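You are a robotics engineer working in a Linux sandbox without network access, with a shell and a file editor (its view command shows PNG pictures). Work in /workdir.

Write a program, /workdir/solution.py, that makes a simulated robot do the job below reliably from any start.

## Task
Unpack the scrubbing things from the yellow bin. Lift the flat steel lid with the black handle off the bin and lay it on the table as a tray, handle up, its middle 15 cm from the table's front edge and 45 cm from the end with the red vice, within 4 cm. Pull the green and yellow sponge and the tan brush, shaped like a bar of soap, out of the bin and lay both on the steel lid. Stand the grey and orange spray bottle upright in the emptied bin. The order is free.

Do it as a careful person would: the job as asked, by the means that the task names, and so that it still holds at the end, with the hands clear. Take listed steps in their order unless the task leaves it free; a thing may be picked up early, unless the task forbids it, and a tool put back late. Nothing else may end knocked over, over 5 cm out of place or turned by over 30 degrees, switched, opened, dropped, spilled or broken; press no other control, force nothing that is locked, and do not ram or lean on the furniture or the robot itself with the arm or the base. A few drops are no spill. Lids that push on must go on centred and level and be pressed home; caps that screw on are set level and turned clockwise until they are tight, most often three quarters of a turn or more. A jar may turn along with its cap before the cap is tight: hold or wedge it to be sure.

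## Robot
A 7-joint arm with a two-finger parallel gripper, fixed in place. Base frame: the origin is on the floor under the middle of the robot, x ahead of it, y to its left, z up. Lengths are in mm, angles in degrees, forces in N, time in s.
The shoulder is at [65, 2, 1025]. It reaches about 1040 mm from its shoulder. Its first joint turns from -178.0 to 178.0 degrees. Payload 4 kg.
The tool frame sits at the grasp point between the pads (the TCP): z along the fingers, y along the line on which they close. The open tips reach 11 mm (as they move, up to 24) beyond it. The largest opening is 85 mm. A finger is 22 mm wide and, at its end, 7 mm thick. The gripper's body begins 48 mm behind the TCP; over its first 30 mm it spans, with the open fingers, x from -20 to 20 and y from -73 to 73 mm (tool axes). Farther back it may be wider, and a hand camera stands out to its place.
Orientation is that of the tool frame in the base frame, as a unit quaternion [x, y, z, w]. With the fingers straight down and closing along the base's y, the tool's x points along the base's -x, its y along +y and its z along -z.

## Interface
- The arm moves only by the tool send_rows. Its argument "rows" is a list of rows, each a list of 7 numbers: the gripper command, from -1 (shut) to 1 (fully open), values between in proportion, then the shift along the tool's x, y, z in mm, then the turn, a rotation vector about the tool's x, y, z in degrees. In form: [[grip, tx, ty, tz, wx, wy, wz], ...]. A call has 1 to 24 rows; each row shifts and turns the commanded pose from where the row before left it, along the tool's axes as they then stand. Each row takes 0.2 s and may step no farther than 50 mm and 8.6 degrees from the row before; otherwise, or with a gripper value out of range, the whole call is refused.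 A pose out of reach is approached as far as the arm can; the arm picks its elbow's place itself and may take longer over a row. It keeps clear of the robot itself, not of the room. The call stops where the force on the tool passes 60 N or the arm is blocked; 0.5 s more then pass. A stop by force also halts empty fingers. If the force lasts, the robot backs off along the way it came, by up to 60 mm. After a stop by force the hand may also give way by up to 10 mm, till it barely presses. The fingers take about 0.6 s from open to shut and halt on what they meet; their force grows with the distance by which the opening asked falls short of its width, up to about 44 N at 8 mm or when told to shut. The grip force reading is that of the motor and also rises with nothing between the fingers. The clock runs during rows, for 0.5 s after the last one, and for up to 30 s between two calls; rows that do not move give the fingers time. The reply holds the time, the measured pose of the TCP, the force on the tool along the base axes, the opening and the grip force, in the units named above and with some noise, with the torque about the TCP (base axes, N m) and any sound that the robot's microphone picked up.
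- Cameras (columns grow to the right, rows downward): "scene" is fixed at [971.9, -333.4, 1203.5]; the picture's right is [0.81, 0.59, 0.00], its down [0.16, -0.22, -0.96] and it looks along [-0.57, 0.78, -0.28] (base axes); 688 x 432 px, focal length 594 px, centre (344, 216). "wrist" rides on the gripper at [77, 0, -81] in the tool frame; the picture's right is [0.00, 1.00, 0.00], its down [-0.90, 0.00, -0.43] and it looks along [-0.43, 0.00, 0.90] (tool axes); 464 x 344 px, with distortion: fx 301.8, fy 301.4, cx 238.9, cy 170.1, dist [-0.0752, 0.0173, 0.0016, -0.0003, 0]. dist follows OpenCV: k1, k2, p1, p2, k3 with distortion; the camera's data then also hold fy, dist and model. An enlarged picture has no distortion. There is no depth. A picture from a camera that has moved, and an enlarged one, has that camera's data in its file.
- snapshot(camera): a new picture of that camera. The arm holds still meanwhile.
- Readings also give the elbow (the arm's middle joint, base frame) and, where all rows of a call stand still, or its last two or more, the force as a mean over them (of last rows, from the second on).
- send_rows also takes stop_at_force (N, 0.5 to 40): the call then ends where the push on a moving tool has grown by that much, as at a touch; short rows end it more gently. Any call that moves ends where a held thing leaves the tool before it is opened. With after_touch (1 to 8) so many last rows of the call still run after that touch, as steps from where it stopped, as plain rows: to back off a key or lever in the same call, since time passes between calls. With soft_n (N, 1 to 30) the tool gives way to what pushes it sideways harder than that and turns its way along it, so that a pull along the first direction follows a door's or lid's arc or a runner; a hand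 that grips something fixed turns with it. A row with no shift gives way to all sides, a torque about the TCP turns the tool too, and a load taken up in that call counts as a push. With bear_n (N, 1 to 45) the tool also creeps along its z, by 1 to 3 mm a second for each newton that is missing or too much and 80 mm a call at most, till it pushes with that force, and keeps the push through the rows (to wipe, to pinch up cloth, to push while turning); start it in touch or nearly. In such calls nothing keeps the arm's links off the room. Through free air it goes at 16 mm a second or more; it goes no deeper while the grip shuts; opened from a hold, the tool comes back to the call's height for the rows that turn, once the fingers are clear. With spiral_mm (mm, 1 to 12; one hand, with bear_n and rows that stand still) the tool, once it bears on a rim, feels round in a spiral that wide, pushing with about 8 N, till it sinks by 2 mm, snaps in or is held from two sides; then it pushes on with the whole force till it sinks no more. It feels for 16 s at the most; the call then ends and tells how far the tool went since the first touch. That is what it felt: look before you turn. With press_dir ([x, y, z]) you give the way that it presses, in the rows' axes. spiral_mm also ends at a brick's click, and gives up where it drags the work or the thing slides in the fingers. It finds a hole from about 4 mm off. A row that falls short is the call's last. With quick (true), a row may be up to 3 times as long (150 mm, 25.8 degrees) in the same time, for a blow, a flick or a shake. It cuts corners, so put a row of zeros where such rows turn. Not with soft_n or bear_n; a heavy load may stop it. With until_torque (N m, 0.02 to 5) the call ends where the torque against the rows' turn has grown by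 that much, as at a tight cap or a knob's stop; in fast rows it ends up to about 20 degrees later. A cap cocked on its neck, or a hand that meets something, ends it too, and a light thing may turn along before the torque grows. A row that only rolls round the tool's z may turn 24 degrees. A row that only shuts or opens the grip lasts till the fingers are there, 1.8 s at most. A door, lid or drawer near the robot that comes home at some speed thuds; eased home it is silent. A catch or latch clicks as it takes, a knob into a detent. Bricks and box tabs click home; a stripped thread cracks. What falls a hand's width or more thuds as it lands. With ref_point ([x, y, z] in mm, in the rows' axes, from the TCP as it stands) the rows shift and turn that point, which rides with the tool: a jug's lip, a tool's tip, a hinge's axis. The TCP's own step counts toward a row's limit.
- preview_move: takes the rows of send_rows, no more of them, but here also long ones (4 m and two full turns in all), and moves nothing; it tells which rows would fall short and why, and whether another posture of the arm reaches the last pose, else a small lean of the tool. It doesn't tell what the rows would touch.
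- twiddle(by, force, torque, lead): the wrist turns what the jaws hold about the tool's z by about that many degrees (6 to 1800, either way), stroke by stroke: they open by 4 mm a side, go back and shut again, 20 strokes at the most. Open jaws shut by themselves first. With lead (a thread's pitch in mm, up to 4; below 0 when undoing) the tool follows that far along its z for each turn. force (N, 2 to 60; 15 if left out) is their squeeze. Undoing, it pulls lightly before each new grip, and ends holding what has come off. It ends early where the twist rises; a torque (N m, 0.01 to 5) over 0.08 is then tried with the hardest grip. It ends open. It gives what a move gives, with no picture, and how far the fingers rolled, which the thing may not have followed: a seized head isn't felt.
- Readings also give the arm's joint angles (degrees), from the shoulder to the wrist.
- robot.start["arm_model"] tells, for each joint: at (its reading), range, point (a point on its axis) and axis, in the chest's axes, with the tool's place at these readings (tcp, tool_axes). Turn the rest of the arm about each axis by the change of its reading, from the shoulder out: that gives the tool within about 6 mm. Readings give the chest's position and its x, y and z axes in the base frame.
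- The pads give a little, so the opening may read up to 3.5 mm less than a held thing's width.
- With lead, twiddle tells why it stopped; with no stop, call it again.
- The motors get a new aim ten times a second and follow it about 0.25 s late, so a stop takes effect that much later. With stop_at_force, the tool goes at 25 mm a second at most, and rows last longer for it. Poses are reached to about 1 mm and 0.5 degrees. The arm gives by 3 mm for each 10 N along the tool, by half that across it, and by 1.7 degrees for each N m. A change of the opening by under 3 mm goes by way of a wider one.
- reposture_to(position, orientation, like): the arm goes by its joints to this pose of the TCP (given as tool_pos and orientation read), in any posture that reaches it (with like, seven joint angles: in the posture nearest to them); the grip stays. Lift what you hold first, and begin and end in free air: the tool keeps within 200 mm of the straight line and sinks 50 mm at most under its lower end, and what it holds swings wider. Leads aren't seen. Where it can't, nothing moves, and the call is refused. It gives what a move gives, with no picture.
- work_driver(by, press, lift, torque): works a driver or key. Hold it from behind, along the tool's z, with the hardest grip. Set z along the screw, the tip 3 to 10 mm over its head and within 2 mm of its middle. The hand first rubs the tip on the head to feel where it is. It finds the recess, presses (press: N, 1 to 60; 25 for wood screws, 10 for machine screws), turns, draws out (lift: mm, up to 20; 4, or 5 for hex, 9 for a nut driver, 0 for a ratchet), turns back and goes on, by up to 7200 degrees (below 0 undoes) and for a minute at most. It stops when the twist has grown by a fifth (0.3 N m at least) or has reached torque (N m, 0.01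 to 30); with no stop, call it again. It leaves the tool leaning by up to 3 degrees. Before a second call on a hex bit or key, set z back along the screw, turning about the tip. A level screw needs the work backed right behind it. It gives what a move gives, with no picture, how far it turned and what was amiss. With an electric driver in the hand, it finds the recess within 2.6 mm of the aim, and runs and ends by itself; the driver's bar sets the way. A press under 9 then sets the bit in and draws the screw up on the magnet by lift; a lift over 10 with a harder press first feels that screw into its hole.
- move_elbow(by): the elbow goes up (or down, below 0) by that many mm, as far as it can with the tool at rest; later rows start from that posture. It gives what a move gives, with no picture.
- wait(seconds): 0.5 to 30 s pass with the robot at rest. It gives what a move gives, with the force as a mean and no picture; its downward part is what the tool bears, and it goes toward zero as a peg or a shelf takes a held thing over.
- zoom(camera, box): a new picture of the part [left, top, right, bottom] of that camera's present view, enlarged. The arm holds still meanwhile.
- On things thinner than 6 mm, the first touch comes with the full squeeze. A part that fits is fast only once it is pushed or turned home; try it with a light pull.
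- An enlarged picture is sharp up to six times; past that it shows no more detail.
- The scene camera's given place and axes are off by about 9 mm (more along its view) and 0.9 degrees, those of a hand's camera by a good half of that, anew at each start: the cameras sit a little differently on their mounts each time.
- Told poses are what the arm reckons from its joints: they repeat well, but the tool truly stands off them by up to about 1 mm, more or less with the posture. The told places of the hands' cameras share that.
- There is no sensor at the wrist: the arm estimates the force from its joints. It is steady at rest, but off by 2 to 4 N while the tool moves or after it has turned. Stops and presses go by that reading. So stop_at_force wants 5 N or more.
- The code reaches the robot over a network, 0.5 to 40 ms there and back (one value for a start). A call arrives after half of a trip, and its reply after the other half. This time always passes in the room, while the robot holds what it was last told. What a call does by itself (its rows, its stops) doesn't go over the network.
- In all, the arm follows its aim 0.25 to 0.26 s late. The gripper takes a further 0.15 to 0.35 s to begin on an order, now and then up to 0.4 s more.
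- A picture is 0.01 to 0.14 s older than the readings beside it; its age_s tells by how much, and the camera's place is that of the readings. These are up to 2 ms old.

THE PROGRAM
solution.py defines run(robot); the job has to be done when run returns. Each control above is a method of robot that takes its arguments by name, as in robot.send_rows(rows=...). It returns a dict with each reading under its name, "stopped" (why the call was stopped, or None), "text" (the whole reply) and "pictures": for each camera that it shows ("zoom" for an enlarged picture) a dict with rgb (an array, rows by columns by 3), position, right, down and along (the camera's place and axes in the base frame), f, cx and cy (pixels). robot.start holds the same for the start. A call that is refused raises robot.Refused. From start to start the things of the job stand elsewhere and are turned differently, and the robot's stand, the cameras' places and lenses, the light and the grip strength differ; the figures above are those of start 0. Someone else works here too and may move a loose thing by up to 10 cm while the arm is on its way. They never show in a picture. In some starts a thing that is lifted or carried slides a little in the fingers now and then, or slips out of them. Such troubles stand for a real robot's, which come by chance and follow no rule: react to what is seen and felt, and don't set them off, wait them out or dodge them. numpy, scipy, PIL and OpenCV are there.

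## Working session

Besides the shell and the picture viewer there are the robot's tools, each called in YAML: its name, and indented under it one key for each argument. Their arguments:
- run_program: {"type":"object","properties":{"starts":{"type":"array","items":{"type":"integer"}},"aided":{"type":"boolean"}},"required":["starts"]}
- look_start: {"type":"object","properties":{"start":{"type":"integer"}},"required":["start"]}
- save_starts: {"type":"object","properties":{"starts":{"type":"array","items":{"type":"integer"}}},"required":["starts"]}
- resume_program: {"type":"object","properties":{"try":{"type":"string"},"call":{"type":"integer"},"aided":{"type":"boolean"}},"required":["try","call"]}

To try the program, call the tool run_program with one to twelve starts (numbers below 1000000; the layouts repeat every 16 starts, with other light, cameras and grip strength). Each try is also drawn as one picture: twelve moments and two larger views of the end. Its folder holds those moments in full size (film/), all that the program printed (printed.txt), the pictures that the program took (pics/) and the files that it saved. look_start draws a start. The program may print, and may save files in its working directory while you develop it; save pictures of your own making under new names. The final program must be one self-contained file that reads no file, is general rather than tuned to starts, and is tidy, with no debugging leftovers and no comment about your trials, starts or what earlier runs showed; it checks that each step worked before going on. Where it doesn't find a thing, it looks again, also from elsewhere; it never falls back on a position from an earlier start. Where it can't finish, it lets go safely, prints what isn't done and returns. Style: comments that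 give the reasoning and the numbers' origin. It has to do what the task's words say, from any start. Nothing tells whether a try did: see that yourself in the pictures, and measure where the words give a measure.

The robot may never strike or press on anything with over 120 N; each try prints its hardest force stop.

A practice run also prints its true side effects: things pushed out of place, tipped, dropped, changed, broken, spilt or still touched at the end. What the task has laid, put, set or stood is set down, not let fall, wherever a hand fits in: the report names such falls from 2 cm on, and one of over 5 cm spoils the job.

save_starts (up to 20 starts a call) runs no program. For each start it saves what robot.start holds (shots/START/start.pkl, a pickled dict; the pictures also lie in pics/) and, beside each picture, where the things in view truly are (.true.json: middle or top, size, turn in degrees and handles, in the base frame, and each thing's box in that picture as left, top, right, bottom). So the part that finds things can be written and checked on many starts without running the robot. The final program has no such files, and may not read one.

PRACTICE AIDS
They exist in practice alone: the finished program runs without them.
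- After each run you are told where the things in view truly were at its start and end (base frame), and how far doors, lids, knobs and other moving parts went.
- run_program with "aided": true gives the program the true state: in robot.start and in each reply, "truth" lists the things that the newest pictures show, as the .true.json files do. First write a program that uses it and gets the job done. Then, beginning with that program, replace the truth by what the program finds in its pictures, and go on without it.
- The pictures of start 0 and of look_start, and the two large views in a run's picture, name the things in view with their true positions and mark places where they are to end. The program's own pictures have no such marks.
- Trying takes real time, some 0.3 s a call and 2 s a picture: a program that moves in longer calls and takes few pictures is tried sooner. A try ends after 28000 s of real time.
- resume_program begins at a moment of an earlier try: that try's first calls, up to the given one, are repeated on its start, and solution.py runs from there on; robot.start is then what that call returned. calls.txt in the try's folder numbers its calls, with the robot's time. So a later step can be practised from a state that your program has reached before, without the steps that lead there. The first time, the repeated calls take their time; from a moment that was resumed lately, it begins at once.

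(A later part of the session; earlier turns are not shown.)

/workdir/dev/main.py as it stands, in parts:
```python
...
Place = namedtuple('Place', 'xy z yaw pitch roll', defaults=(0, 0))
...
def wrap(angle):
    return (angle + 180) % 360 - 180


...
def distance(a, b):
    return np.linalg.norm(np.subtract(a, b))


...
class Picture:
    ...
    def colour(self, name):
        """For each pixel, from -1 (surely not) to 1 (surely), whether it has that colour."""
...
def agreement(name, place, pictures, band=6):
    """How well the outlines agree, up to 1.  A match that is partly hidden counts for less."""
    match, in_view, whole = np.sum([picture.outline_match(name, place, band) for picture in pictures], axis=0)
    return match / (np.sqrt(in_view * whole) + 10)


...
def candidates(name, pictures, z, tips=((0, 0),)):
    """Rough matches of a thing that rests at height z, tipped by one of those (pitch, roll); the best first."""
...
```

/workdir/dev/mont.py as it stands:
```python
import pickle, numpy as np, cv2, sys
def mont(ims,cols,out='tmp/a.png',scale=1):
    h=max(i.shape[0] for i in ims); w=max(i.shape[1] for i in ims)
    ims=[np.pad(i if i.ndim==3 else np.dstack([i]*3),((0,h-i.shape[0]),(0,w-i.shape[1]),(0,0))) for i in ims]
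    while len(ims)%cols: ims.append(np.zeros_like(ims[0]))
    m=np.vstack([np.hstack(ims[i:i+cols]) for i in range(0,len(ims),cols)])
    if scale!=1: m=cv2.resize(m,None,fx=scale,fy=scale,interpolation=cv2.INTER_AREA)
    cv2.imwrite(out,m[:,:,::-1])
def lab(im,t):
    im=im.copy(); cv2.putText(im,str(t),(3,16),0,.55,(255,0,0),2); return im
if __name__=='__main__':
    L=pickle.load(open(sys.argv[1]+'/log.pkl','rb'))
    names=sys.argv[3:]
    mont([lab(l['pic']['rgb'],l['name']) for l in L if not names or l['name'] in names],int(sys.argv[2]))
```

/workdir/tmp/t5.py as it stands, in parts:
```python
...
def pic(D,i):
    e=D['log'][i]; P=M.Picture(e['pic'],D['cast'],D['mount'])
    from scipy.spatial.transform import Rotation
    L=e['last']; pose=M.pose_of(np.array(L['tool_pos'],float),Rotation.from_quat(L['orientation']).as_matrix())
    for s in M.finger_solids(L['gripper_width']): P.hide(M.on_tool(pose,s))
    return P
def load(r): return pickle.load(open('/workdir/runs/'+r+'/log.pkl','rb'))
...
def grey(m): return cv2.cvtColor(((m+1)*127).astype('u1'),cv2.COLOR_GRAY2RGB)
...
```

```bash
cd /workdir && sed -n 860,1419p dev/main.py
```

```text
            pictures.append(self.picture())
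        return pictures

    def host(self, name, place=None):
        """The bin or the lid, if the thing, where it is believed to be or at that place, is in or on it."""
        point = np.r_[(place or self.at[name]).xy, 0]
        return next((other for other in ('bin', 'lid') if name not in ('bin', 'lid') and other in self.at
                     and inset(point, other, self.at[other]) > 0), None)

    def levels(self, name):
        """The heights at which to look for the thing's foot.  Table, lid and bin floor are within 4 mm."""
        return {'bin': [TABLE], 'lid': [TABLE + RIM, TABLE]}.get(name, [TABLE + 2])

    def grounded(self, name, place):
        """The place with the thing lying flat on what is under it."""
        on_rim = name == 'lid' and place.z > TABLE + RIM / 2
        return flattened(place)._replace(z=TABLE + {'bin': FLOOR, 'lid': 3, None: RIM * on_rim}[self.host(name, place)])

    def hide_walls(self, name, place, pictures):
        if name in SCRUBBERS:
            for picture in pictures:
                picture.hide_walls(self.at['bin'], np.r_[place.xy, place.z])

    def spot(self, name, pictures):
        """Take the thing's place from the pictures, if they show it lying flat."""
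        score, place = best_first(locate(name, pictures, z, self.at.get(name)) for z in self.levels(name))[0]
        if score < THINGS[name].sure:
            return False
        if name == 'bottle' and truly_aslant(name, refine(name, place, pictures, free=True), (score, place)):
            return False
        self.at[name] = self.grounded(name, place)
        return True

    def close_look(self, name, place):
        if name == 'bottle':  # from above, its head hides the rest
            pictures = self.look(place.xy, TABLE + 170, (330, 35, 35), (330, 35, -35))
        else:  # from straight above, the bin's low front looks much like its back
            pictures = self.look(place.xy, TABLE + 70, *[(420, 32)] * (name == 'bin'), (400,))
        self.hide_walls(name, place, pictures)
        return pictures

    def examine(self, name, rough):
        """Take the thing's place, however it lies, from three close views, if they show it."""
        slant = 34 if name in ('bottle', 'bin') else 20  # the steeper views see more of the bin's floor
        z = (rough.z + 2 * bounds(name, rough).top) / 3
        pictures = self.look(rough.xy, z, (360, slant, 55), (360, slant, -55), (360,))
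        self.hide_walls(name, rough, pictures)
        pictures = [picture for picture in pictures if picture.share_in_view(name, rough) > 0.3]
        if len(pictures) < 2:
            return False
        # Each picture suggests its own starts: a roughly guessed tilt does not fit them all at once.
        starts = [rough] + [place for z, picture in product(self.levels(name), pictures)
                            for _, place in candidates(name, [picture], z, TIPS[name])[:4]]
        free = best_first(refine(name, start, pictures, name != 'bin') for start in starts)[0]
        flat = best_first(refine(name, self.grounded(name, start), pictures) for start in starts + [free[1]])[0]
        if max(free[0], flat[0]) < THINGS[name].sure:
            return False
        self.at[name] = free[1] if truly_aslant(name, free, flat) else self.grounded(name, flat[1])
        return True

    def search(self, name):
        """Look round where the thing was, at the bin and the lid, then over the whole table.  Examine what may be it."""
        def views():
            for point in [self.at[other].xy for other in (name, 'bin', 'lid') if other in self.at]:
                for view in ((480, 0, 0), (450, 25, 50), (450, 25, -50)):
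                    yield self.look(point, TABLE + 70, view)
            for azimuth in self.arm.azimuth(self.at[name].xy) + np.array([0, -30, -60, 30, 60]):
                yield self.sweep([azimuth])

        examined = []
        for pictures in views():
            hints = best_first(hint for z in self.levels(name) for hint in candidates(name, pictures, z, TIPS[name]))
            for score, rough in hints[:3]:
                if score > 0.7 * THINGS[name].sure and all(distance(rough.xy, xy) > 40 for xy in examined):
                    examined.append(rough.xy)
                    if self.examine(name, rough):
                        return
        self.tries[name] += 3  # such a search is worth one repeat only
        raise Setback(f'the {name} is not to be seen')

    def find(self, name):
        """Look at the thing from close by, and search for it if it has fallen or gone."""
        in_bin = self.host(name) == 'bin'
        if in_bin or name in self.fallen:
            self.find('bin')
        aim = self.at[name in SCRUBBERS and self.host(name) or name]
        for _ in range(0 if name in self.fallen else 2):
            pictures = self.close_look(name, aim)
            if not self.spot(name, pictures):
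                break
            if distance(aim.xy, self.at[name].xy) < 100:  # else it was seen too far aside
                for other in set(SCRUBBERS) - self.fallen - {name}:
                    if in_bin and name in SCRUBBERS and other in self.at and self.host(other) == 'bin':
                        self.spot(other, pictures)
                return
            aim = self.at[name]
        self.search(name)

    def still_there(self, name):
        """From the hand's present place, check that the thing has not been moved."""
        picture, believed = self.picture(), self.at[name]
        self.hide_walls(name, believed, [picture])
        # One close view cannot judge what is mostly hidden or leans; the guarded move and the grip will.
        if picture.share_in_view(name, believed) < 0.25 or tipped(believed) and name not in SCRUBBERS:
            return
        score, place = settle(name, believed, [picture], (4, 2, 1))
        x, y, _ = abs(to_local(believed, np.r_[place.xy, 0]))
        shifted = x > 14 or y > 7 or abs(place.yaw - believed.yaw) > 9  # more than the open fingers allow for
        if score < 0.15 or shifted and score > agreement(name, believed, [picture]) + 0.06:
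            raise Setback(f'the {name} is no longer where it was seen')

    # ---- the survey

    def survey(self):
        """Find the bin with its lid, the table's edges and the bottle, and tune the wrist camera."""
        scene = self.robot.start['pictures']['scene']
        hints = [xy for area, xy in Picture(scene, tint(scene['rgb'])).blobs('yellow', TABLE + 55) if area > 4000]
        self.travel(self.lifted(self.arm.pose, TABLE + 420))
        self.arm.open_to(85)
        overviews = self.sweep(self.arm.azimuth(hints[0] if hints else self.arm.pose.p) + np.arange(-66, 67, 33))
        self.cast = tint(np.array([picture.raw for picture in overviews]))
        for picture in overviews:
            picture.balance(self.cast)
            hints += [xy for area, xy in picture.blobs('yellow', TABLE + 55) if area > 1500]
        middles = [picture.on_plane(picture.lens[:2, 2], TABLE * UP)[0, :2] for picture in overviews]
        views = overviews + self.find_lid(hints[:6] + middles)
        # Left and right of the bin, as the robot sees it, there is mostly bare wood.
        beside = np.array([[(x, side * y, 0) for x in range(-50, 150, 8)] for side in (-1, 1) for y in range(170, 450, 8)])
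        beside = to_world(self.at['bin']._replace(yaw=self.arm.azimuth(self.at['bin'].xy)), beside)
        self.cast = tint(np.array([picture.sample(cv2.blur(picture.raw, (5, 5)), beside) for picture in views]))
        for picture in views:
            picture.balance(self.cast)
            picture.remount(self.mount)
        self.measure_table(views)
        _, bottle = best_first(locate('bottle', [picture], TABLE) for picture in overviews)[0]
        self.at['bottle'] = bottle or self.at['bin']._replace(xy=middles[0])
        self.find('bottle')
        self.bottle_seen = True

    def find_lid(self, hints):
        """Find the lid on the bin, and calibrate the wrist camera on it.  Returns the pictures used for that."""
        for xy in hints:
            if self.spot('lid', self.look(xy, TABLE + RIM, (450,))):
                lid = self.at['lid']
                # Opposite turns give the sideways error, two distances part shift from tilt, a slant gives depth.
                views = self.look(lid.xy, lid.z, (340, 0, 100), (280,), (380, 28), (340, 0, -100))
                support, place, mount = fit_plate(views, lid, CALIBRATING)
                if support > THINGS['lid'].sure:
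                    self.mount, self.at['lid'] = mount, place
                    self.at['bin'] = place._replace(z=TABLE)
                    return views
        raise Setback('the lid is not to be seen')

    def measure_table(self, pictures):
        """Find the front edge, the vice and the end beside it, and from them the lid's goal."""
        middle = self.at['bin'].xy
        azimuth = self.arm.azimuth(middle)
        for again in range(3):
            # The front edge runs between the robot and the bin.
            length, front = front_edge(pictures, middle, azimuth + np.arange(-75, 76, 2), np.arange(-450., -40, 3))
            reds = [blob for picture in pictures for blob in picture.blobs('red', TABLE + 55) if blob[0] > 4000]
            if length > 300 and reds:
                vice = best_first(reds)[0][1]
                self.fixtures = [Block(vice, front.yaw, 300, 240, TABLE + 150)]
                along = to_local(front, np.r_[vice, 0])[1]
                side = np.sign(along)
                for back, view in ((FROM_END - 50, (450,)), (0, (620 - 60 * again, 28))):
                    pictures += self.look(to_world(front, (200, along - side * back, 0))[:2], TABLE, view)
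                # From before the table its front face shows too, and makes the edge seem 15 mm nearer.
                above = [picture for picture in pictures if to_local(front, picture.p)[0] > 20]
                length, front = front_edge(above or pictures, front.xy, front.yaw + np.arange(-3, 3.1, 0.25),
                                           np.arange(-45., 55, 3))
                # The end is square to the front edge, and within 250 mm of the vice.
                depth, offset = table_edge(pictures, to_world(front, (300, along, 0))[:2], front.yaw - 90 * side,
                                           np.arange(-250., 250, 3), np.arange(-280, 281, 20))
                if length > 200 and depth > 120:
                    goal = to_world(front, (FROM_FRONT, along - side * (offset + FROM_END), 0))[:2]
                    self.goal = Place(goal, TABLE, front.yaw + 90)
                    return
            pictures += self.sweep(azimuth + np.array([-85, -45, 45, 85]) + 12 * again)
        raise Setback('the edges of the table are not to be seen')

    # ---- planning

    def roomiest(self, options, opening, blocks, rise):
        """Of (cost, pose, ...) options, those in reach, as (cost, clearance, pose, ...) with the best first.

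        Coming within 8 mm of a block adds to the cost, and so does being like a pose that has failed.
        """
        skin, top, out = hand_points(opening), max(block.top for block in blocks) + 10, []
        for cost, pose, *rest in options:
            if self.arm.reaches(pose) and self.arm.reaches(raised(pose, rise)):
                points = on_tool(pose, skin)
                near = [block for block in blocks if distance(block.xy, pose.p[:2]) < 200 + block.length]
                room = clearances(points[points[:, 2] < max(top, points[:, 2].min() + 1)], near)
                cost += sum(30 for failed in self.failed if distance(failed.p, pose.p) < 12
                            and abs(wrap(np.subtract(failed[1:], pose[1:]))).max() < 8)
                out.append((cost + (np.maximum(0, 8 - room) ** 2).sum() / 3, room.min(), pose, *rest))
        return sorted(out, key=lambda option: option[0])

    def on_table(self, xy):
        """Whether a small thing with its middle there keeps 60 mm from the front edge."""
        return to_local(self.goal, np.r_[xy, 0])[1] < FROM_FRONT - 60

    def rise(self, name, place):
        """How far above its grasp the hand comes and goes: the thing's foot then clears what is round it."""
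        if place.z < TABLE + RIM - 20 and inset(np.r_[place.xy, 0], 'bin', self.at['bin']) > -30:
            return RIM + (45 if name == 'bottle' else 30)
        return 60 if name == 'bottle' or place.z > TABLE + 50 else 100

    def scrubber_grasps(self, name, place):
        """Ways to take the brush or the sponge across its width.

        The hand is 136 mm wide and the bin 142, so the hand may lean, roll, twist, and grip off the middle
        or less deep.  The few ways that fit are found by sampling, then sampling again round the best.
        """
        size, (origin, axes) = bounds(name, flattened(place)), frame(name, place)
        foot = origin + axes[:, 2] * THINGS[name].size[2] / 2 - UP * (size.top - place.z) / 2
        slack = self.grip.open - bounds(name, place).width - 9  # 4.5 mm a side is kept for errors
        blocks, rise = self.obstacles(name), self.rise(name, place)
        # flip, lean, roll, twist, shift along and across, height of the tips over the thing's foot
        low, high = np.array([-1, -25, -14, -25, -25, -5, 5]), np.array([1, 25, 14, 25, 25, 5, 15])

        def options(samples):
            for sample in np.clip(samples, low, high):
                flip, lean, roll, twist, x, y, gap = sample
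                cos, sin = heading(twist)
                if size.width * (1 / cos - 1) + 22 * abs(sin) + 2 * abs(y) < slack:
                    point = foot + x * axes[:, 0] + np.r_[y * heading(place.yaw + 90), gap]
                    pose = tips_at(point, size.width, place.yaw + twist + 180 * (flip > 0), lean, roll)
                    higher_tip = gap + size.width * abs(heading(roll)[1])
                    yield 1.5 * higher_tip + abs(lean) / 4 + abs(twist) / 3 + x * x / 30 + abs(y), pose, sample

        random = np.random.default_rng(0)
        ranked = self.roomiest(options(random.uniform(low, high, (4000, 7))), self.grip.open, blocks, rise)
        for spread in (0.12, 0.06, 0.03):
            best = np.reshape([option[-1] for option in ranked[:12]] * 40, (-1, 7))
            near = best + spread * (high - low) * random.normal(size=best.shape)
            ranked = sorted(ranked + self.roomiest(options(near), self.grip.open, blocks, rise), key=lambda o: o[0])
        return [option[:3] for option in ranked]

    def grasps(self, name, place):
        """The ways to take the thing, as (cost, clearance, pose) with the best first."""
        if name in SCRUBBERS:
            return self.scrubber_grasps(name, place)
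        upright, blocks = place._replace(pitch=0, roll=0), self.obstacles(name)
        if name == 'lid':  # the pads' middle on the handle's bar, the tips 4 mm off the plate
            holds = [(0, Pose(to_world(upright, (0, 0, 31)), place.yaw + flip, lean))
< truncated lines 249-276 >
...turn, pitch, place.roll)
            margin = inset(footprint(name, berth), 'lid', lid)
            # The brush goes beside the handle, which leaves both ends for the sponge; both keep off the table's edge.
            if margin > 5:
                out.append((max(0, 14 - margin) ** 2 / 4 + abs(wrap(berth.yaw - place.yaw)) / 90 + abs(x) / 5 * (name == 'brush')
                            + to_local(self.goal, np.r_[berth.xy, 0])[1] / 25, berth))
        return out

    def set_downs(self, name, place, grasp):
        """The poses from which a thing, taken at that place with that grasp, can be let go where it belongs."""
        place, options = as_held(name, place, grasp), []
        for cost, berth in self.berths(name, place):
            blocks = [block for block in self.obstacles(name) if block.top > berth.z + 1]
            room = clearances(footprint(name, berth), blocks).min()
            if room > 4:
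                options.append((cost + max(0, 18 - room) ** 2 / 4, moved(name, grasp, place, berth)._replace(roll=0), berth))
        if not options:
            return []
        blocks = [block for block in self.obstacles(name) if block.top > TABLE + FLOOR + 1]
        ranked = self.roomiest(options, self.grip.open, blocks, self.rise(name, options[0][2]))
        return [(pose, berth) for _, room, pose, berth in ranked if room > 1]

    def way_up(self, place):
        """Poses that raise the fallen bottle about its foot, which may slide and turn to suit the arm, and its end place."""
        foot, axes = frame('bottle', place)
        in_bin = inset(foot, 'bin', self.at['bin']) > 0
        # The foot rolls over its edge, 26 mm from its middle.
        middle = self.at['bin'].xy if in_bin else foot[:2] - 26 * axes[:2, 2]
        shifts = [np.zeros(2)] + [by * heading(a) for by in (40, 80, 120) for a in range(0, 360, 45) if not in_bin]
        skin, blocks = hand_points(self.grip.open), [block for block in self.obstacles('bottle') if block.top > TABLE + 5]
        ends = [(np.linalg.norm(shift) / 5 + abs(turn) / 10, Place(middle + shift, TABLE, place.yaw + turn))
                for shift, turn in product(shifts, range(-150, 151, 30))]
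        ends = [(cost, end) for cost, end in ends
                if clearances(footprint('bottle', end), blocks).min() > 8 and self.on_table(end.xy)]
        grasps = [(cost, grasp) for cost, room, grasp in self.grasps('bottle', place) if room > 1][:20]
        for (_, grasp), (_, end) in sorted(product(grasps, ends), key=lambda pair: pair[0][0] + pair[1][0]):
            way = [grasp]
            for share in np.linspace(0.1, 1, 7):
                stage = anchored('bottle', (0, 0, 0), foot + share * (np.r_[end.xy, 0] - foot),
                                 *(place[2:] + share * np.subtract(end[2:], place[2:])))
                way.append(moved('bottle', grasp, place, stage._replace(z=place.z + 3)))
            if all(map(self.arm.reaches, way + [backed(way[-1], 70)])):
                if min(clearances(on_tool(pose, skin), blocks).min() for pose in way[2:]) > 6:
                    return way, end
        raise Setback('there is no way to stand the bottle up')

    # ---- handling

    def approach(self, above, pose):
        if not self.get_to(above):
            self.failed.append(pose)
            raise Setback('the arm does not reach there')

    def drag_clear(self, name):
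        """Slide the brush or the sponge, with the shut fingertips on its back, to where the hand fits round it."""
        arm, place, blocks = self.arm, self.at[name], self.obstacles(name)
        if self.host(name) == 'bin':  # onto its middle line; the other scrubber may be nudged by 8 mm
            spots = [to_world(self.at['bin'], (x, 0, 0))[:2] for x in range(-60, 61, 15)]
            # The bin's floor is 8 mm smaller all round than its rim.
            spots = [xy for xy in spots if inset(footprint(name, place._replace(xy=xy)), 'bin', self.at['bin']) > 10]
            others, least = self.obstacles(name, 'bin', 'lid'), -8
        else:
            spots = [place.xy + length * heading(turn) for turn, length in product(range(0, 360, 45), (25, 55))]
            others, least = [block for block in blocks if block.top > place.z + 4], 0
        ends = []
        for xy in spots:
            way = [footprint(name, place._replace(xy=place.xy + share * (xy - place.xy))) for share in (0.6, 1)]
            if distance(xy, place.xy) > 5 and clearances(np.array(way), others).min() > least and self.on_table(xy):
                ends += [(cost + 50 * (room < 2) + distance(xy, place.xy) / 5, xy)
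                         for cost, room, _ in self.grasps(name, place._replace(xy=xy))[:1]]
        if not ends:
            raise Setback(f'there is no room to slide the {name}')
        shift = np.r_[min(ends, key=lambda end: end[0])[1] - place.xy, 0]
        top = np.r_[place.xy, bounds(name, place).top]
        options = [((abs(lean) + abs(roll)) / 5, tips_at(top, 0, self.at['bin'].yaw + turn, lean, roll))
                   for turn, lean, roll in product(range(0, 360, 90), (-10, 0, 10), range(-20, 21, 5))]
        # A block moved back by the shift stands to the start of the stroke as the block does to its end.
        ranked = self.roomiest(options, 0, blocks + [b._replace(xy=b.xy - shift[:2]) for b in blocks], 150)
        if not ranked or ranked[0][1] < 0:
            raise Setback(f'the hand cannot get at the {name}')
        touch = ranked[0][2]
        self.approach(raised(touch, 130), touch)
        arm.open_to(0)
        if arm.feel(raised(touch, 10), 8) > 4:
            self.failed.append(touch)
            raise Setback(f'the hand met something above the {name}')
        # 5 mm into the sponge is about 3 N, too little to take the bin along; the hard brush stops the hand.
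        depth = 1 if arm.move(raised(touch, -5), 15, stop_at_force=5) else 0
        touch = touch._replace(p=np.r_[touch.p[:2], arm.pose.p[2] - depth])
        arm.go(touch, 15)
        arm.go(touch._replace(p=touch.p + shift), 25)
        self.at[name] = place._replace(xy=place.xy + shift[:2])

    def holds(self):
        return self.grip.least < self.arm.opening < self.grip.most and self.arm.state['finger_force'] > 1.5

    def take(self, name, grasp):
        """Come down round the thing, looking twice on the way, and grip it."""
        arm, place = self.arm, self.at[name]
        # At 38 mm from the grasp the tips are just short of the thing.  A tilted handle or neck is met head-on.
        near = backed(grasp, 38) if tipped(place) and name not in SCRUBBERS else raised(grasp, 38)
        self.approach(raised(near, self.rise(name, place) - 38), grasp)
        arm.open_to(self.grip.open)
        for pose in (near, grasp):
            self.still_there(name)
            # Among the odds and ends where it may have fallen, a shallower grip has to do.
            if arm.feel(pose, 8) > (11 if name in self.fallen and name in SCRUBBERS else 5):
                self.failed.append(grasp)
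                raise Setback(f'the hand met something above the {name}')
        arm.open_to(self.grip.shut)
        if not self.holds():
            raise Setback(f'the fingers did not close on the {name}')

    def set_down(self, name, pose, berth):
        """Lower the thing till it bears, which is early if it has slid in the fingers.  Returns whether it is down."""
        short = self.arm.feel(raised(pose, -12), 6) - 12
        if not self.holds():
            raise Setback(f'the {name} left the fingers')
        if short > (45 if name == 'bottle' else 25):
            self.failed.append(pose)
            return False
        self.at[name] = berth
        self.fallen.discard(name)
        return True

    def target_moved(self, name):
        """Look past the held thing at the bin or the lid.  Half hidden, the bin may seem 25 mm off."""
        believed = self.at[name]
        if self.spot(name, [self.picture()]) and distance(self.at[name].xy, believed.xy) > (30 if name == 'bin' else 12):
            return True
        self.at[name] = believed
        return False

    def deliver(self, name, place, grasp):
        """Try up to three berths.  Returns whether the thing is down on one."""
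        for _ in range(3):
            for pose, berth in self.set_downs(name, place, grasp)[:1]:
                above = raised(pose, self.rise(name, berth))
                if not self.travel(above, 130):
                    self.failed.append(pose)
                elif name == 'lid' or not self.target_moved('bin' if name == 'bottle' else 'lid'):
                    if self.set_down(name, pose, berth):
                        return True
                    self.arm.go(above, 70)
        return False

    def carry(self, name, place, grasp):
        """Lift the held thing and set it down where it belongs, or else back where it was."""
        arm, rise = self.arm, self.rise(name, place)
        # Under the bin's ledge, draw the thing 8 mm clear of it on the way up.
        ledge = to_local(self.at['bin'], footprint(name, place))[:, 0].min() + 93
        shift = max(0, -ledge) if self.host(name, place) == 'bin' else 0
        out = grasp._replace(p=grasp.p + np.r_[shift * heading(self.at['bin'].yaw), 0])
        why = f'there was no room to set the {name} down'
        try:
            for height in (40, rise):
                arm.go(raised(out, height), 70)
            if self.holds() and self.deliver(name, place, grasp):
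                return
        except Setback as setback:
            why = str(setback)
        if not self.holds():
            self.fallen.add(name)
            self.bottle_seen &= name != 'bottle'
            raise Setback(f'the {name} left the fingers')
        try:
            self.travel(raised(out, rise), 130)
        finally:
            self.set_down(name, arm.pose._replace(p=np.r_[arm.pose.p[:2], grasp.p[2]]), place)
        raise Setback(why)

    def stand_up(self):
        """Stand the fallen bottle up where it lies; if the arm gives out, lay it down again."""
        arm, place = self.arm, self.at['bottle']
        way, end = self.way_up(place)
        try:
            self.take('bottle', way[0])
            self.fallen.add('bottle')
            gone = list(takewhile(lambda pose: arm.go(pose, 70), way))
            if len(gone) < len(way):
                self.failed.append(way[0])
                for pose in reversed(gone):
                    arm.go(pose, 70)
                raise Setback('the arm does not reach to stand the bottle up')
            arm.feel(raised(way[-1], TABLE - place.z - 12), 6)
            self.at['bottle'] = end
        finally:
            arm.open_to(self.grip.open)
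            arm.move(backed(arm.pose, 70), 70)  # out from under the head

    def transfer(self, name):
        """Take a thing to where it belongs.  Whatever happens, the hand ends empty and clear."""
        arm, place = self.arm, self.at[name]
        riders = {other: self.at[other] for other in SCRUBBERS
                  if name == 'lid' and other in self.at and self.host(other) == 'lid'}
        grasps = self.grasps(name, place)
        for other in riders:
            del self.at[other]
        grasp = next((pose for _, room, pose in grasps[:150] if room > 1 and self.set_downs(name, place, pose)), None)
        try:
            if grasp:
                self.take(name, grasp)
                solid = np.vstack([footprint(name, Place(np.zeros(2), 0, 0)), HULLS[name]])
                self.load = (on_thing(name, as_held(name, place, grasp), solid) - grasp.p) @ tool_axes(grasp)
                del self.at[name]
                self.carry(name, place, grasp)
            elif name in SCRUBBERS:
                self.drag_clear(name)
            else:
                raise Setback(f'there is no way to take the {name} to its place')
        finally:
            self.load = np.zeros((0, 3))
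            self.at.setdefault(name, place._replace(xy=arm.pose.p[:2]))
            for other, rider in riders.items():
                self.at[other] = rider._replace(xy=self.at['lid'].xy)
            if grasp:
                arm.open_to(self.grip.open)
            # Straight up, till the tips are 30 mm above the bottle, or above the bin's rim.
            top = TABLE + (230 if name == 'bottle' else RIM + 30 * (name == 'lid')) + 50
            arm.move(self.lifted(arm.pose, top), 100)

    # ---- the rounds

    def in_place(self, name):
        """Look whether the thing is where the task wants it."""
        if name == 'bottle' and self.host(name) != 'bin':
            self.find('bin')
        self.find(name)
        place = self.at[name]
        if name == 'lid':
            return not tipped(place) and place.z == TABLE and distance(place.xy, self.goal.xy) < 28
        if name == 'bottle':
            self.bottle_seen = True
            return not tipped(place) and self.host(name) == 'bin'
        return (not place.pitch and self.host(name) == 'lid'
                and inset(footprint(name, place), 'lid', self.at['lid']) > -3)

    def one_round(self):
        """Check the things in their order and move the first that needs it.  Returns whether there was one.

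        Each gets eight tries.  Without the lid in place the rest cannot be done.
        """
        self.undone = list(ORDER)
        # If one scrubber is hard to get, taking out the other makes room.
        for name in ('lid', *sorted(SCRUBBERS, key=lambda name: self.tries[name] // 3), 'bottle'):
            if self.tries[name] > 8 or name != 'lid' and 'lid' in self.undone:
                continue
            self.tries[name] += 1
            # What has fallen into its place is set down properly all the same, if that can be done.
            if self.in_place(name) and (name not in self.fallen or self.tries[name] > 6):
                self.tries[name] -= 1
                self.undone.remove(name)
            elif self.tries[name] <= 8:
                self.grip = grip_for(name, self.at[name])
                if name == 'bottle' and tipped(self.at[name]):
                    self.stand_up()
                else:
                    self.transfer(name)
                return True
        return False

    def work(self):
        self.survey()
        for name in SCRUBBERS:
            self.at[name] = self.at['bin']._replace(z=TABLE + FLOOR)
        while True:
            try:
                if not self.one_round():
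                    return
            except Setback as why:
                print(f'Looking again: {why}.')
                with suppress(Setback):
                    self.unwind()


def run(robot):
    job = Job(robot)
    try:
        job.work()
    except (Setback, robot.Refused) as why:
        print(f'Stopped: {why}.')
    if job.undone:
        print(f'Not in place, or not seen to be: {", ".join(job.undone)}.')
    else:
        print('Done: the lid is on the table with the brush and the sponge on it, and the bottle stands in the bin.')
```

```bash
cd /workdir && sed -n 1104,1140p dev/main.py; cat dev/tail.py dev/drop.py dev/ev.sh; cat tmp/ed.py tmp/t5.py tmp/t6.py
```

```text
            return self.scrubber_grasps(name, place)
        upright, blocks = place._replace(pitch=0, roll=0), self.obstacles(name)
        if name == 'lid':  # the pads' middle on the handle's bar, the tips 4 mm off the plate
            holds = [(0, Pose(to_world(upright, (0, 0, 31)), place.yaw + flip, lean))
                     for flip, lean in product((0, 180), range(-20, 21, 5))]
        else:  # the head's flat sides over the neck, clear of the trigger, the tips just above the collar
            holds = [(abs(twist), Pose(to_world(upright, (0, 0, 209)), place.yaw + flip + twist, lean))
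                     for flip, lean, twist in product((0, 180), range(-45, 46, 5), range(-30, 31, 10))]
        if name == 'bottle' and tipped(place):  # or the neck under the trigger's tip, from the side or half from behind
            neck = to_world(upright, (0, 0, 145))
            for side, turn, lean, way in product((-1, 1), range(30, 101, 10), range(55, 91, 5), (-1, 1)):
                hold = Pose(neck, place.yaw + side * turn + 180 * (way < 0), way * lean)
                holds.append((lean / 3 - 15 + abs(turn - 80) / 5, backed(hold, 7)))
            blocks.append(Block(place.xy, 0, 900, 900, TABLE - 3))
        poses = [(cost, moved(name, hold, upright, place)) for cost, hold in holds]
        options = [(cost + abs(pose.lean) / 5 + abs(pose.roll) / 3, pose) for cost, pose in poses if abs(pose.roll) < 75]
        return self.roomiest(options, self.grip.open, blocks, self.rise(name, place))

    def berths(self, name, place):
        """The places where the thing may end, as (cost, place)."""
        if name == 'lid':  # lengthwise along the edge if it fits; up to 20 mm of the 40 allowed may go to clear the bin
            return [(abs(x) / 2 + 10 * (turn % 180 > 0), Place(to_world(self.goal, (x, 0, 0))[:2], TABLE, self.goal.yaw + turn))
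                    for turn, x in product(range(0, 360, 90), range(-20, 21, 5))]
        if name == 'bottle':
            box = self.at['bin']
            return [(abs(wrap(box.yaw + turn - place.yaw)) / 40 + 3 * (turn % 90 > 0), Place(box.xy, TABLE + FLOOR, box.yaw + turn))
                    for turn in range(0, 360, 30)]
        lid, out = self.at['lid'], []
        pitch = place.pitch - np.clip(place.pitch, -40, 40)  # as much as the wrist can take out
        for turn, x, side in product(range(0, 360, 90), range(-90, 91, 15), (-1, 0, 1)):
            y = side * (70 - THINGS[name].size[turn % 180 == 0] / 2)  # 14 mm in from the plate's edge
            berth = Place(to_world(lid, (x, y, 0))[:2], lid.z + 3, lid.yaw + turn, pitch, place.roll)
            margin = inset(footprint(name, berth), 'lid', lid)
            # The brush goes beside the handle, which leaves both ends for the sponge; both keep off the table's edge.
            if margin > 5:
                out.append((max(0, 14 - margin) ** 2 / 4 + abs(wrap(berth.yaw - place.yaw)) / 90 + abs(x) / 5 * (name == 'brush')
                            + to_local(self.goal, np.r_[berth.xy, 0])[1] / 25, berth))


# ======================= development logging (not part of the final program)
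import pickle, sys, time, traceback
_run = run
TN = {'lid': 'bath lid', 'brush': 'parts brush', 'bottle': 'degreaser spray', 'bin': 'parts bin', 'sponge': 'sponge'}
class Spy:
    def __init__(s, robot):
        s.r = robot; s.start = robot.start; s.Refused = robot.Refused; s.truth = {}; s.exams = []; s.log = []; s.n = 0; s.last = robot.start; s.note(robot.start)
    def note(s, r):
        for t in r.get('truth') or []:
            old = s.truth.get(t['name']); s.truth[t['name']] = t
            if old and t['name'] in TN.values() and (np.abs(np.subtract(old['centre'], t['centre'])).max() > 1 or old.get('tilt') != t.get('tilt')):
                print('      truth', t['name'], old['centre'], '->', t['centre'], t.get('yaw'), t.get('tilt'), 'rel', np.round(np.subtract(t['centre'], s.last['tool_pos'])))
    def who(s): return '/'.join(f.name for f in traceback.extract_stack()[:-2] if f.name not in ('_run_module_as_main', '_run_code', 'survey', 'in_place', 'close_look', 'transfer', 'run', '<module>', 'work', 'send', 'move', 'go', 'inner', 'picture', 'searches', 'one_round', '<genexpr>', 'get_to', 'views', '<lambda>'))[-60:]
    def send_rows(s, **k):
        r = s.last = s.r.send_rows(**k); s.n += 1
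        print('  #%d t=%.1f' % (s.n, r['time_s']), s.who(), r['tool_pos'], 'F', r['contact_force'], 'w', r['gripper_width'], r['finger_force'], np.round(r['joint angles']).astype(int), r['stopped'] or '', r.get('sound') or r.get('sounds') or '')
        s.note(r); return r
    def move_elbow(s, **k):
        r = s.last = s.r.move_elbow(**k); s.n += 1
        print('  #%d ELBOW' % s.n, r['tool_pos'], np.round(r['joint angles']).astype(int), r['stopped'] or ''); s.note(r); return r
    def reposture_to(s, **k):
        try: r = s.last = s.r.reposture_to(**k)
        except s.Refused as e: print('  REFUSED', e); raise
        s.n += 1; print('  #%d REPOSTURE' % s.n, r['tool_pos'], np.round(r['joint angles']).astype(int), r['stopped'] or ''); s.note(r); return r
    def snapshot(s, **k):
        r = s.r.snapshot(**k); s.n += 1; s.note(r)
        print('  #%d pic %d' % (s.n, len(s.log)), s.who())
        s.log.append(dict(name=str(len(s.log)), who=s.who(), pic=r['pictures'][k['camera']], last={a: v for a, v in s.last.items() if a not in ('pictures', 'truth')}, truth=dict(s.truth)))
        return r
def fp(p): return p and '(%.0f %.0f z%.0f y%.0f p%.0f r%.0f)' % (*p.xy, *p[1:])
def _trace(name, show):
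    f = globals()[name]
    def inner(*a, **k):
        r = f(*a, **k); show(a, k, r); return r
    globals()[name] = inner
def run(robot):
    real = sys.stdout; sys.stdout = open('out.txt', 'w', buffering=1); np.set_printoptions(precision=1, suppress=True, linewidth=200)
    spy = Spy(robot); jobs = []
    def loc(a, k, r):
        t = spy.truth.get(TN[a[0]])
        print('    locate', a[0], a[2], '%.2f' % r[0], r[1] and fp(r[1]), 'true', t and (t['centre'], t.get('yaw')))
    _trace('locate', loc)
    _trace('settle', lambda a, k, r: a[3:] == ((4, 2, 1),) and print('    still %.2f' % r[0], to_local(a[1], np.r_[r[1].xy, a[1].z]), round(float(r[1].yaw - a[1].yaw), 1)))
    _trace('fit_plate', lambda a, k, r: len(a[2]) > 7 and print('    calibrate %.2f' % r[0], r[1], np.array2string(r[2], precision=2)))
    _trace('refine', lambda a, k, r: (k or a[3:] == (True,)) and print('    free', a[0], '%.2f' % r[0], fp(r[1])))
    _ex = Job.examine
    def examine(self, name, rough):
        n = len(spy.log); r = _ex(self, name, rough); t = spy.truth.get(TN[name]); spy.exams.append((name, rough, n, len(spy.log), dict(self.at)))
        print('EXAM', name, fp(rough), r and fp(self.at[name]), 'true', t and (*map(int, t['centre']), t.get('yaw'), t.get('tilt')))
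        return r
    Job.examine = examine
    _move = Arm.move
    def move(self, goal, *a, **k):
        r = _move(self, goal, *a, **k); q = self.pose
        if not r and (distance(goal.p, q.p) > 5 or abs(wrap(np.subtract(goal[1:], q[1:]))).max() > 2.5): print('  SHORT', goal.p, np.array(goal[1:]), q.p, np.array(q[1:]), np.round(self.state['joint angles']), self.state['text'].split('elbow')[-1][22:260].replace('\n', ' '))
        return r
    Arm.move = move
    _te = table_edge
    _trace('table_edge', lambda a, k, r: len(a[4]) < 40 and print('    end edge', r))
    _trace('front_edge', lambda a, k, r: print('    front edge', r))
    init = Job.__init__
    def inner(self, r): init(self, r); jobs.append(self)
    Job.__init__ = inner
    try: _run(spy)
    except Exception: traceback.print_exc(file=sys.stdout)
    finally:
        j = jobs[0]; T = spy.truth
        g = np.array(T['vice jaw']['centre'][:2]) + (361, -148) if 'vice jaw' in T else np.array(T['table front strip']['top'][:2]) + (-290, 318) if 'table front strip' in T else None
        print('GOAL', j.goal and j.goal.xy, 'true', g)
        pickle.dump(dict(exams=[(n, tuple(r), a, b, {k: tuple(v) for k, v in at.items()}) for n, r, a, b, at in spy.exams], log=spy.log, cast=j.cast, mount=j.mount, scene=robot.start['pictures']['scene']), open('log.pkl', 'wb'))
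        sys.stdout = real
        print(''.join(l[:110].rstrip() + '\n' for l in open('out.txt') if not l.startswith(('  ', 'EXAM', 'DROP')))[-200:])

# ======================= development only: let things go on purpose, to practise picking them up
H = dict(budget=None, armed=set(), back=False, home=None)
_carry = Job.carry
def carry(self, name, place, grasp):
    if 'rng' not in H:
        H['rng'] = np.random.default_rng(SEED + int(self.robot.start['pictures']['scene']['rgb'].sum())); H['armed'] = set(DROPS)
    if name == 'bottle' and H['home'] is None: H['home'] = place
    if DROPS.get(name, 0) > 0 and name in H['armed'] and not H['back']:
        d = distance(place.xy, self.at['bin'].xy if name == 'bottle' else self.goal.xy)
        H['budget'] = H['rng'].uniform(*{'bottle': (60 + 0.2 * d, d + 170), 'lid': (50, d + 110)}.get(name, (50, d + 200))); H['name'] = name; H['job'] = self
    try: return _carry(self, name, place, grasp)
    finally: H['budget'] = None
Job.carry = carry
_hmove = Arm.move
def hmove(self, goal, speed=200, **k):
    if H['budget'] is not None:
        d = distance(goal.p, self.pose.p)
        if d > H['budget']:
            _hmove(self, self.between(self.pose, goal, [H['budget'] / d])[0], speed, **k); H['budget'] = None
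            name = H['name']; DROPS[name] -= 1; H['job'].tries[name] = 0; H['job'].failed = []
            if name == 'bottle': H['armed'].discard(name)
            print('DROP', name, self.pose.p - (0, 0, TABLE), 'bin-local', to_local(H['job'].at['bin'], self.pose.p)[:2])
            self.open_to(self.opening + 14); self.send([[self.grip, 0, 0, 0, 0, 0, 0]] * 5)
            self.open_to(0)
            raise Setback('let go on purpose')
        H['budget'] -= d
    return _hmove(self, goal, speed, **k)
Arm.move = hmove
_berths = Job.berths
def berths(self, name, place):
    if not H['back']: return _berths(self, name, place)
    return [(H['rng'].uniform(0, 20), H['home']._replace(yaw=yaw)) for yaw in range(0, 360, 30)]
Job.berths = berths
_round = Job.one_round
def one_round(self):
    if max(self.tries.values(), default=0) > 5: print('HARNESS gives up', self.tries); return False
    if _round(self): return True
    if self.undone or DROPS.get('bottle', 0) <= 0: return False
    print('HARNESS takes the bottle out again'); H['back'] = True; self.grip = GRIPS['bottle']
    try: self.transfer('bottle')
    finally: H['back'] = False
    H['armed'].add('bottle'); self.tries['bottle'] = 0; self.failed = []
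    return True
Job.one_round = one_round
#!/bin/bash
for r in /workdir/runs/$1*; do echo == $(basename $r) $(grep -c SHORT $r/out.txt) short, $(grep -c drag_clear/open_to $r/out.txt) drag-opens; grep -E '^(DROP|EXAM|Looking|Stopped|Trace|HARN|Not in|Done|[A-Za-z]*Error)|REFUSED' $r/out.txt | awk '/^EXAM/{sub(/^EXAM/,"EXAM" n++)} {print}' | sed 's/ Pose.*//; s/Looking again: /  > /; s/^EXAM\([0-9]*\) \([a-z]*\) ([^)]*)/  E\1 \2/; s/Done.*/Done/' | grep -v 'left the fingers' | cut -c1-130 | uniq | head -${2:-40}; done
s=open('/workdir/dev/main.py').read()
def rep(a,b,n=1):
    global s
    assert s.count(a)==n,(a,s.count(a)); s=s.replace(a,b)
def cut(a,b,new):
    global s
    i=s.index(a); j=s.index(b,i); s=s[:i]+new+s[j:]
def save(): open('/workdir/dev/main.py','w').write(s)
import pickle,sys,numpy as np,cv2,time
sys.path.insert(0,'/workdir/dev')
from mont import *
import main as M
np.set_printoptions(precision=1,suppress=True,linewidth=200)
def pic(D,i):
    e=D['log'][i]; P=M.Picture(e['pic'],D['cast'],D['mount'])
    from scipy.spatial.transform import Rotation
    L=e['last']; pose=M.pose_of(np.array(L['tool_pos'],float),Rotation.from_quat(L['orientation']).as_matrix())
    for s in M.finger_solids(L['gripper_width']): P.hide(M.on_tool(pose,s))
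    return P
def load(r): return pickle.load(open('/workdir/runs/'+r+'/log.pkl','rb'))
def f(p): return p and '(%.0f %.0f z%.0f y%.0f p%.0f r%.0f)'%(*p.xy,*p[1:])
def crop(P,c,img,R=60,S=225,draw=None):
    uv=P.project(np.array(c,float)); d=(c-P.p)@P.axes[:,2]; r=R*300/d
    A=np.array([[S/2/r,0,S/2-uv[0]*S/2/r],[0,S/2/r,S/2-uv[1]*S/2/r]])
    im=cv2.warpAffine(img,A,(S,S),flags=cv2.INTER_CUBIC)
    if draw:
        for col,pts in M.THINGS[draw[0]].parts+[(0,M.THINGS[draw[0]].body)]*(draw[0] in('lid','bottle')):
            q=P.project(M.on_thing(*draw,pts))@A[:,:2].T+A[:,2]
            cv2.polylines(im,[cv2.convexHull((q*16).astype('i4'))],True,(0,255,255),1,cv2.LINE_AA,4)
    return im
def grey(m): return cv2.cvtColor(((m+1)*127).astype('u1'),cv2.COLOR_GRAY2RGB)
if __name__=='__main__':
    o=[];o2=[]
    for r,idx in (('014_start2',[25,28,30,26]),('014_start11',[24,26,27,28])):
        D=load(r); Ps=[pic(D,i) for i in idx]; t=D['log'][idx[0]]['truth']['parts brush']; c=np.array(t['centre'])
        t0=time.time(); C=M.candidates('brush',Ps[:3],762,[(0,r) for r in (0,90,180,-90)]); print(t,time.time()-t0)
        for s,p in C[:6]:
            s1,p1=M.settle('brush',p,Ps[:3]); t0=time.time(); s2,p2=M.settle_freely('brush',p,Ps[:3]); print('%.2f'%s,f(p),'%.2f'%s1,f(p1),'%.2f'%s2,f(p2),round(time.time()-t0,1))
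        for P in Ps:
            o.append(crop(P,c,P.raw,draw=('brush',C[0][1]))); o2.append(crop(P,c,grey(P.colour('bristly'))))
    mont(o+o2,8,scale=1)
# regression of the ordinary looks on logged pictures
import sys,glob,collections
sys.path.insert(0,'/workdir/tmp')
from t5 import *
TN = {'lid': 'bath lid', 'brush': 'parts brush', 'bottle': 'degreaser spray', 'bin': 'parts bin', 'sponge': 'sponge'}
for r in sys.argv[1:]:
    D=load(r); lines=open('/workdir/runs/'+r+'/out.txt').read().split('\n'); last=[]; out=collections.defaultdict(list); used=False
    for l in lines:
        w=l.split()
        if len(w)>2 and w[1]=='pic':
            if used: last=[]; used=False
            last.append(int(w[2]))
        elif w and w[0]=='locate':
            used=True; name=w[1]; z=float(w[2]); old=float(w[3]); i=last[-1]
            if 'find' not in D['log'][i]['who'] or 'find_lid' in D['log'][i]['who'] or name=='bin' or old<0.2: continue
            idx=last[-2:] if name=='bottle' else last[-1:]
            Ps=[pic(D,k) for k in idx]; T=D['log'][i]['truth']; t=T.get(TN[name]); b=T['parts bin']
            if name=='lid' and abs(t['centre'][2]-16-z)>10: continue
            if name!='lid':
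                for P in Ps: P.hide_walls(M.Place(np.array(b['centre'][:2]),760,b['yaw']-90),np.array(t['centre']))
            s,p=M.locate(name,Ps,z)
            c=np.array(t['centre'][:2])-(7*M.heading(t['yaw']+180) if name=='bottle' else 0)
            txt='%.2f>%.2f/%.0f'%(old,s,M.distance(c,p.xy))
            if name=='bottle':
                s2,p2=M.refine(name,p,Ps,True); txt+='+%.2f(%.0f,%.0f)'%(s2-s,p2.pitch,p2.roll)
            if txt not in out[name]: out[name].append(txt.replace('0.','.'))
    print(r[4:],' | '.join(k[:3]+' '+' '.join(v[:1]+v[-2:]) for k,v in out.items()),flush=True)
```

```bash
cd /workdir && time python3 tmp/t6.py 018_start100 018_start101 018_start102 018_start103 018_start104 018_start105 018_start107 018_start110 017_start13 017_start2 2>&1 | tail -20
```

```text
start100 bot .36>.43/4+.03(0,0) .38>.43/3+.04(0,0) .32>.40/3+.04(-1,2) | lid 1.00>1.00/1 .92>.16/381 .93>.17/345 | bru .80>.80/1 .79>.79/1 .80>.80/2 | spo .96>.96/2 .68>.68/2 .68>.68/2
start101 bot .47>.53/2+.02(0,-0) .46>.51/2+.01(1,-0) .37>.41/1+.04(-0,3) | lid 1.00>1.00/1 .91>.91/1 .92>.91/1 | bru .83>.83/0 .85>.84/1 .85>.84/1 | spo .81>.81/2 .67>.67/1 .70>.69/1
start102 bot .41>.47/3+.04(0,-0) .41>.48/3+.04(0,-0) .34>.40/2+.03(-2,2) | lid .92>.91/1 .92>.91/2 .93>.93/1 | bru .80>.80/1 .83>.83/1 .84>.84/1 | spo .86>.86/2 .78>.78/2 .79>.79/1
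start103 bot .45>.55/2+.06(-0,1) .44>.53/2+.06(0,1) .31>.37/2+.03(2,3) | lid .93>.92/1 .85>.85/2 .92>.92/1 | bru .83>.83/1 .83>.83/2 .84>.84/1 | spo .97>.97/1 .68>.68/3 .67>.67/2
start104 bot .46>.54/1+.01(0,-0) .46>.54/0+.02(0,0) .36>.39/1+.05(1,3) | lid .99>.99/0 .90>.90/2 .91>.89/2 | bru .76>.76/1 .86>.86/1 .86>.86/1 | spo .93>.93/1 .78>.78/2 .79>.79/1
start105 bot .52>.62/1+.03(0,-0) .51>.60/1+.04(0,-0) .36>.40/2+.04(0,3) | lid .97>.97/1 .92>.91/1 .93>.90/1 | bru .81>.81/2 .89>.89/2 .89>.89/2 | spo .79>.79/1 .72>.72/2 .72>.72/1
start107 bot .43>.55/1+.06(0,-2) .42>.53/1+.06(0,-2) .35>.38/0+.04(-0,-3) | lid .89>.28/243 .98>.98/1 .96>.96/2 | bru .85>.85/1 .89>.89/1 .90>.90/1 | spo .83>.83/1 .62>.62/3 .61>.61/2
start110 bot .43>.50/2+.03(-0,-0) .42>.50/2+.03(0,-0) .32>.39/0+.03(-2,-1) | lid .99>.99/1 .91>.91/2 .93>.93/2 | bru .81>.81/1 .87>.87/1 .87>.87/1 | spo .96>.96/2 .65>.65/2 .65>.65/2
start13 bot .43>.49/2+.02(0,-0) .43>.49/2+.01(1,-0) .30>.34/3+.03(-2,3) | lid .99>.99/2 .97>.97/0 .96>.38/221 | bru .80>.80/1 .67>.56/1 .67>.57/1 | spo .82>.82/1 .75>.71/2 .75>.72/1
start2 bot .43>.49/3+.03(0,0) .41>.46/3+.03(0,0) .29>.35/1+.04(-0,3) | lid .99>.98/2 .94>.94/2 .93>.93/2 | bru .84>.84/3 .78>.64/3 .78>.63/4 | spo .94>.94/1 .69>.69/2 .68>.68/2
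real	4m31.965s
user	4m41.935s
sys	0m0.866s
```

```bash
cd /workdir && cat > tmp/t20.py <<'EOF'
# lid search without a prior guess, on all logged lid looks
import sys,glob,collections
sys.path.insert(0,'/workdir/tmp')
from t5 import *
cases=[]
for r in sorted(glob.glob('/workdir/runs/01[789]_*')):
    r=r.split('/')[-1]
    D=load(r); lines=open('/workdir/runs/'+r+'/out.txt').read().split('\n'); last=None; seen=set()
    for l in lines:
        w=l.split()
        if len(w)>2 and w[1]=='pic': last=int(w[2])
        elif w[:2]==['locate','lid'] and float(w[3])>0.6 and last not in seen:
            seen.add(last); e=D['log'][last]
            if 'deliver' in e['who'] or 'target_moved' in e['who']: continue
            t=e['truth'].get('bath lid')
            cases.append((r,last,float(w[2]),t['centre'],t['yaw'],dict(log={last:e},cast=D['cast'],mount=D['mount'])))
print(len(cases))
pickle.dump(cases,open('/workdir/tmp/lid_cases.pkl','wb'))
EOF
python3 tmp/t20.py
cat > tmp/t21.py <<'EOF'
import sys
sys.path.insert(0,'/workdir/tmp')
from t5 import *
cases=pickle.load(open('/workdir/tmp/lid_cases.pkl','rb'))
bad=[];ims=[]
for k,(r,i,z,c,yaw,D) in enumerate(cases):
    P=pic(D,i); C=M.candidates('lid',[P],z)
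    d=[(M.distance(p.xy,c[:2]),abs(M.wrap(2*(p.yaw-yaw))/2)) for s,p in C]
    rank=next((j for j,x in enumerate(d) if x[0]<14 and x[1]<8),None)
    true=M.agreement('lid',M.Place(np.array(c[:2]),z,yaw),[P])
    if rank!=0:
        print(k,r,i,z,'rank',rank,'true %.2f'%true,' '.join('%.2f/%.0f'%(s,x[0]) for (s,p),x in list(zip(C,d))[:7]),flush=True)
        if rank is None or rank>3: bad.append(k); ims+= [P.raw,grey(P.colour('black'))]
print(bad)
if ims: mont(ims[:12],4,scale=0.75)
EOF
time python3 tmp/t21.py
```

```text
151
1 017_start10 14 885.0 rank None true 0.32 0.30/6 0.28/201 0.28/204 0.21/103 0.20/103 0.15/188 0.10/164
20 017_start13 40 760.0 rank None true 0.66 0.44/361 0.41/364 0.37/221 0.33/226 0.31/375 0.31/390 0.30/369
21 017_start13 50 760.0 rank None true 0.66 0.44/359 0.41/362 0.34/231 0.34/223 0.31/216 0.30/373 0.30/329
23 017_start13 71 760.0 rank None true 0.66 0.44/360 0.40/359 0.38/216 0.30/322 0.29/336 0.29/329 0.28/317
35 018_start100 32 760.0 rank None true 0.68 0.43/252 0.33/401 0.32/376 0.31/334 0.31/217 0.27/343 0.26/323
36 018_start100 42 760.0 rank None true 0.68 0.42/253 0.31/218 0.28/342 0.28/260 0.27/263 0.26/317 0.25/262
63 018_start105 17 885.0 rank 1 true 0.32 0.30/10 0.30/4 0.27/144 0.24/278 0.19/277 0.19/172 0.18/249
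70 018_start107 14 885.0 rank None true 0.56 0.36/245 0.36/226 0.33/194 0.32/199 0.24/138 0.23/12 0.22/273
[1, 20, 21, 23, 35, 36, 70]
real	0m55.141s
user	0m54.511s
sys	0m1.088s
```

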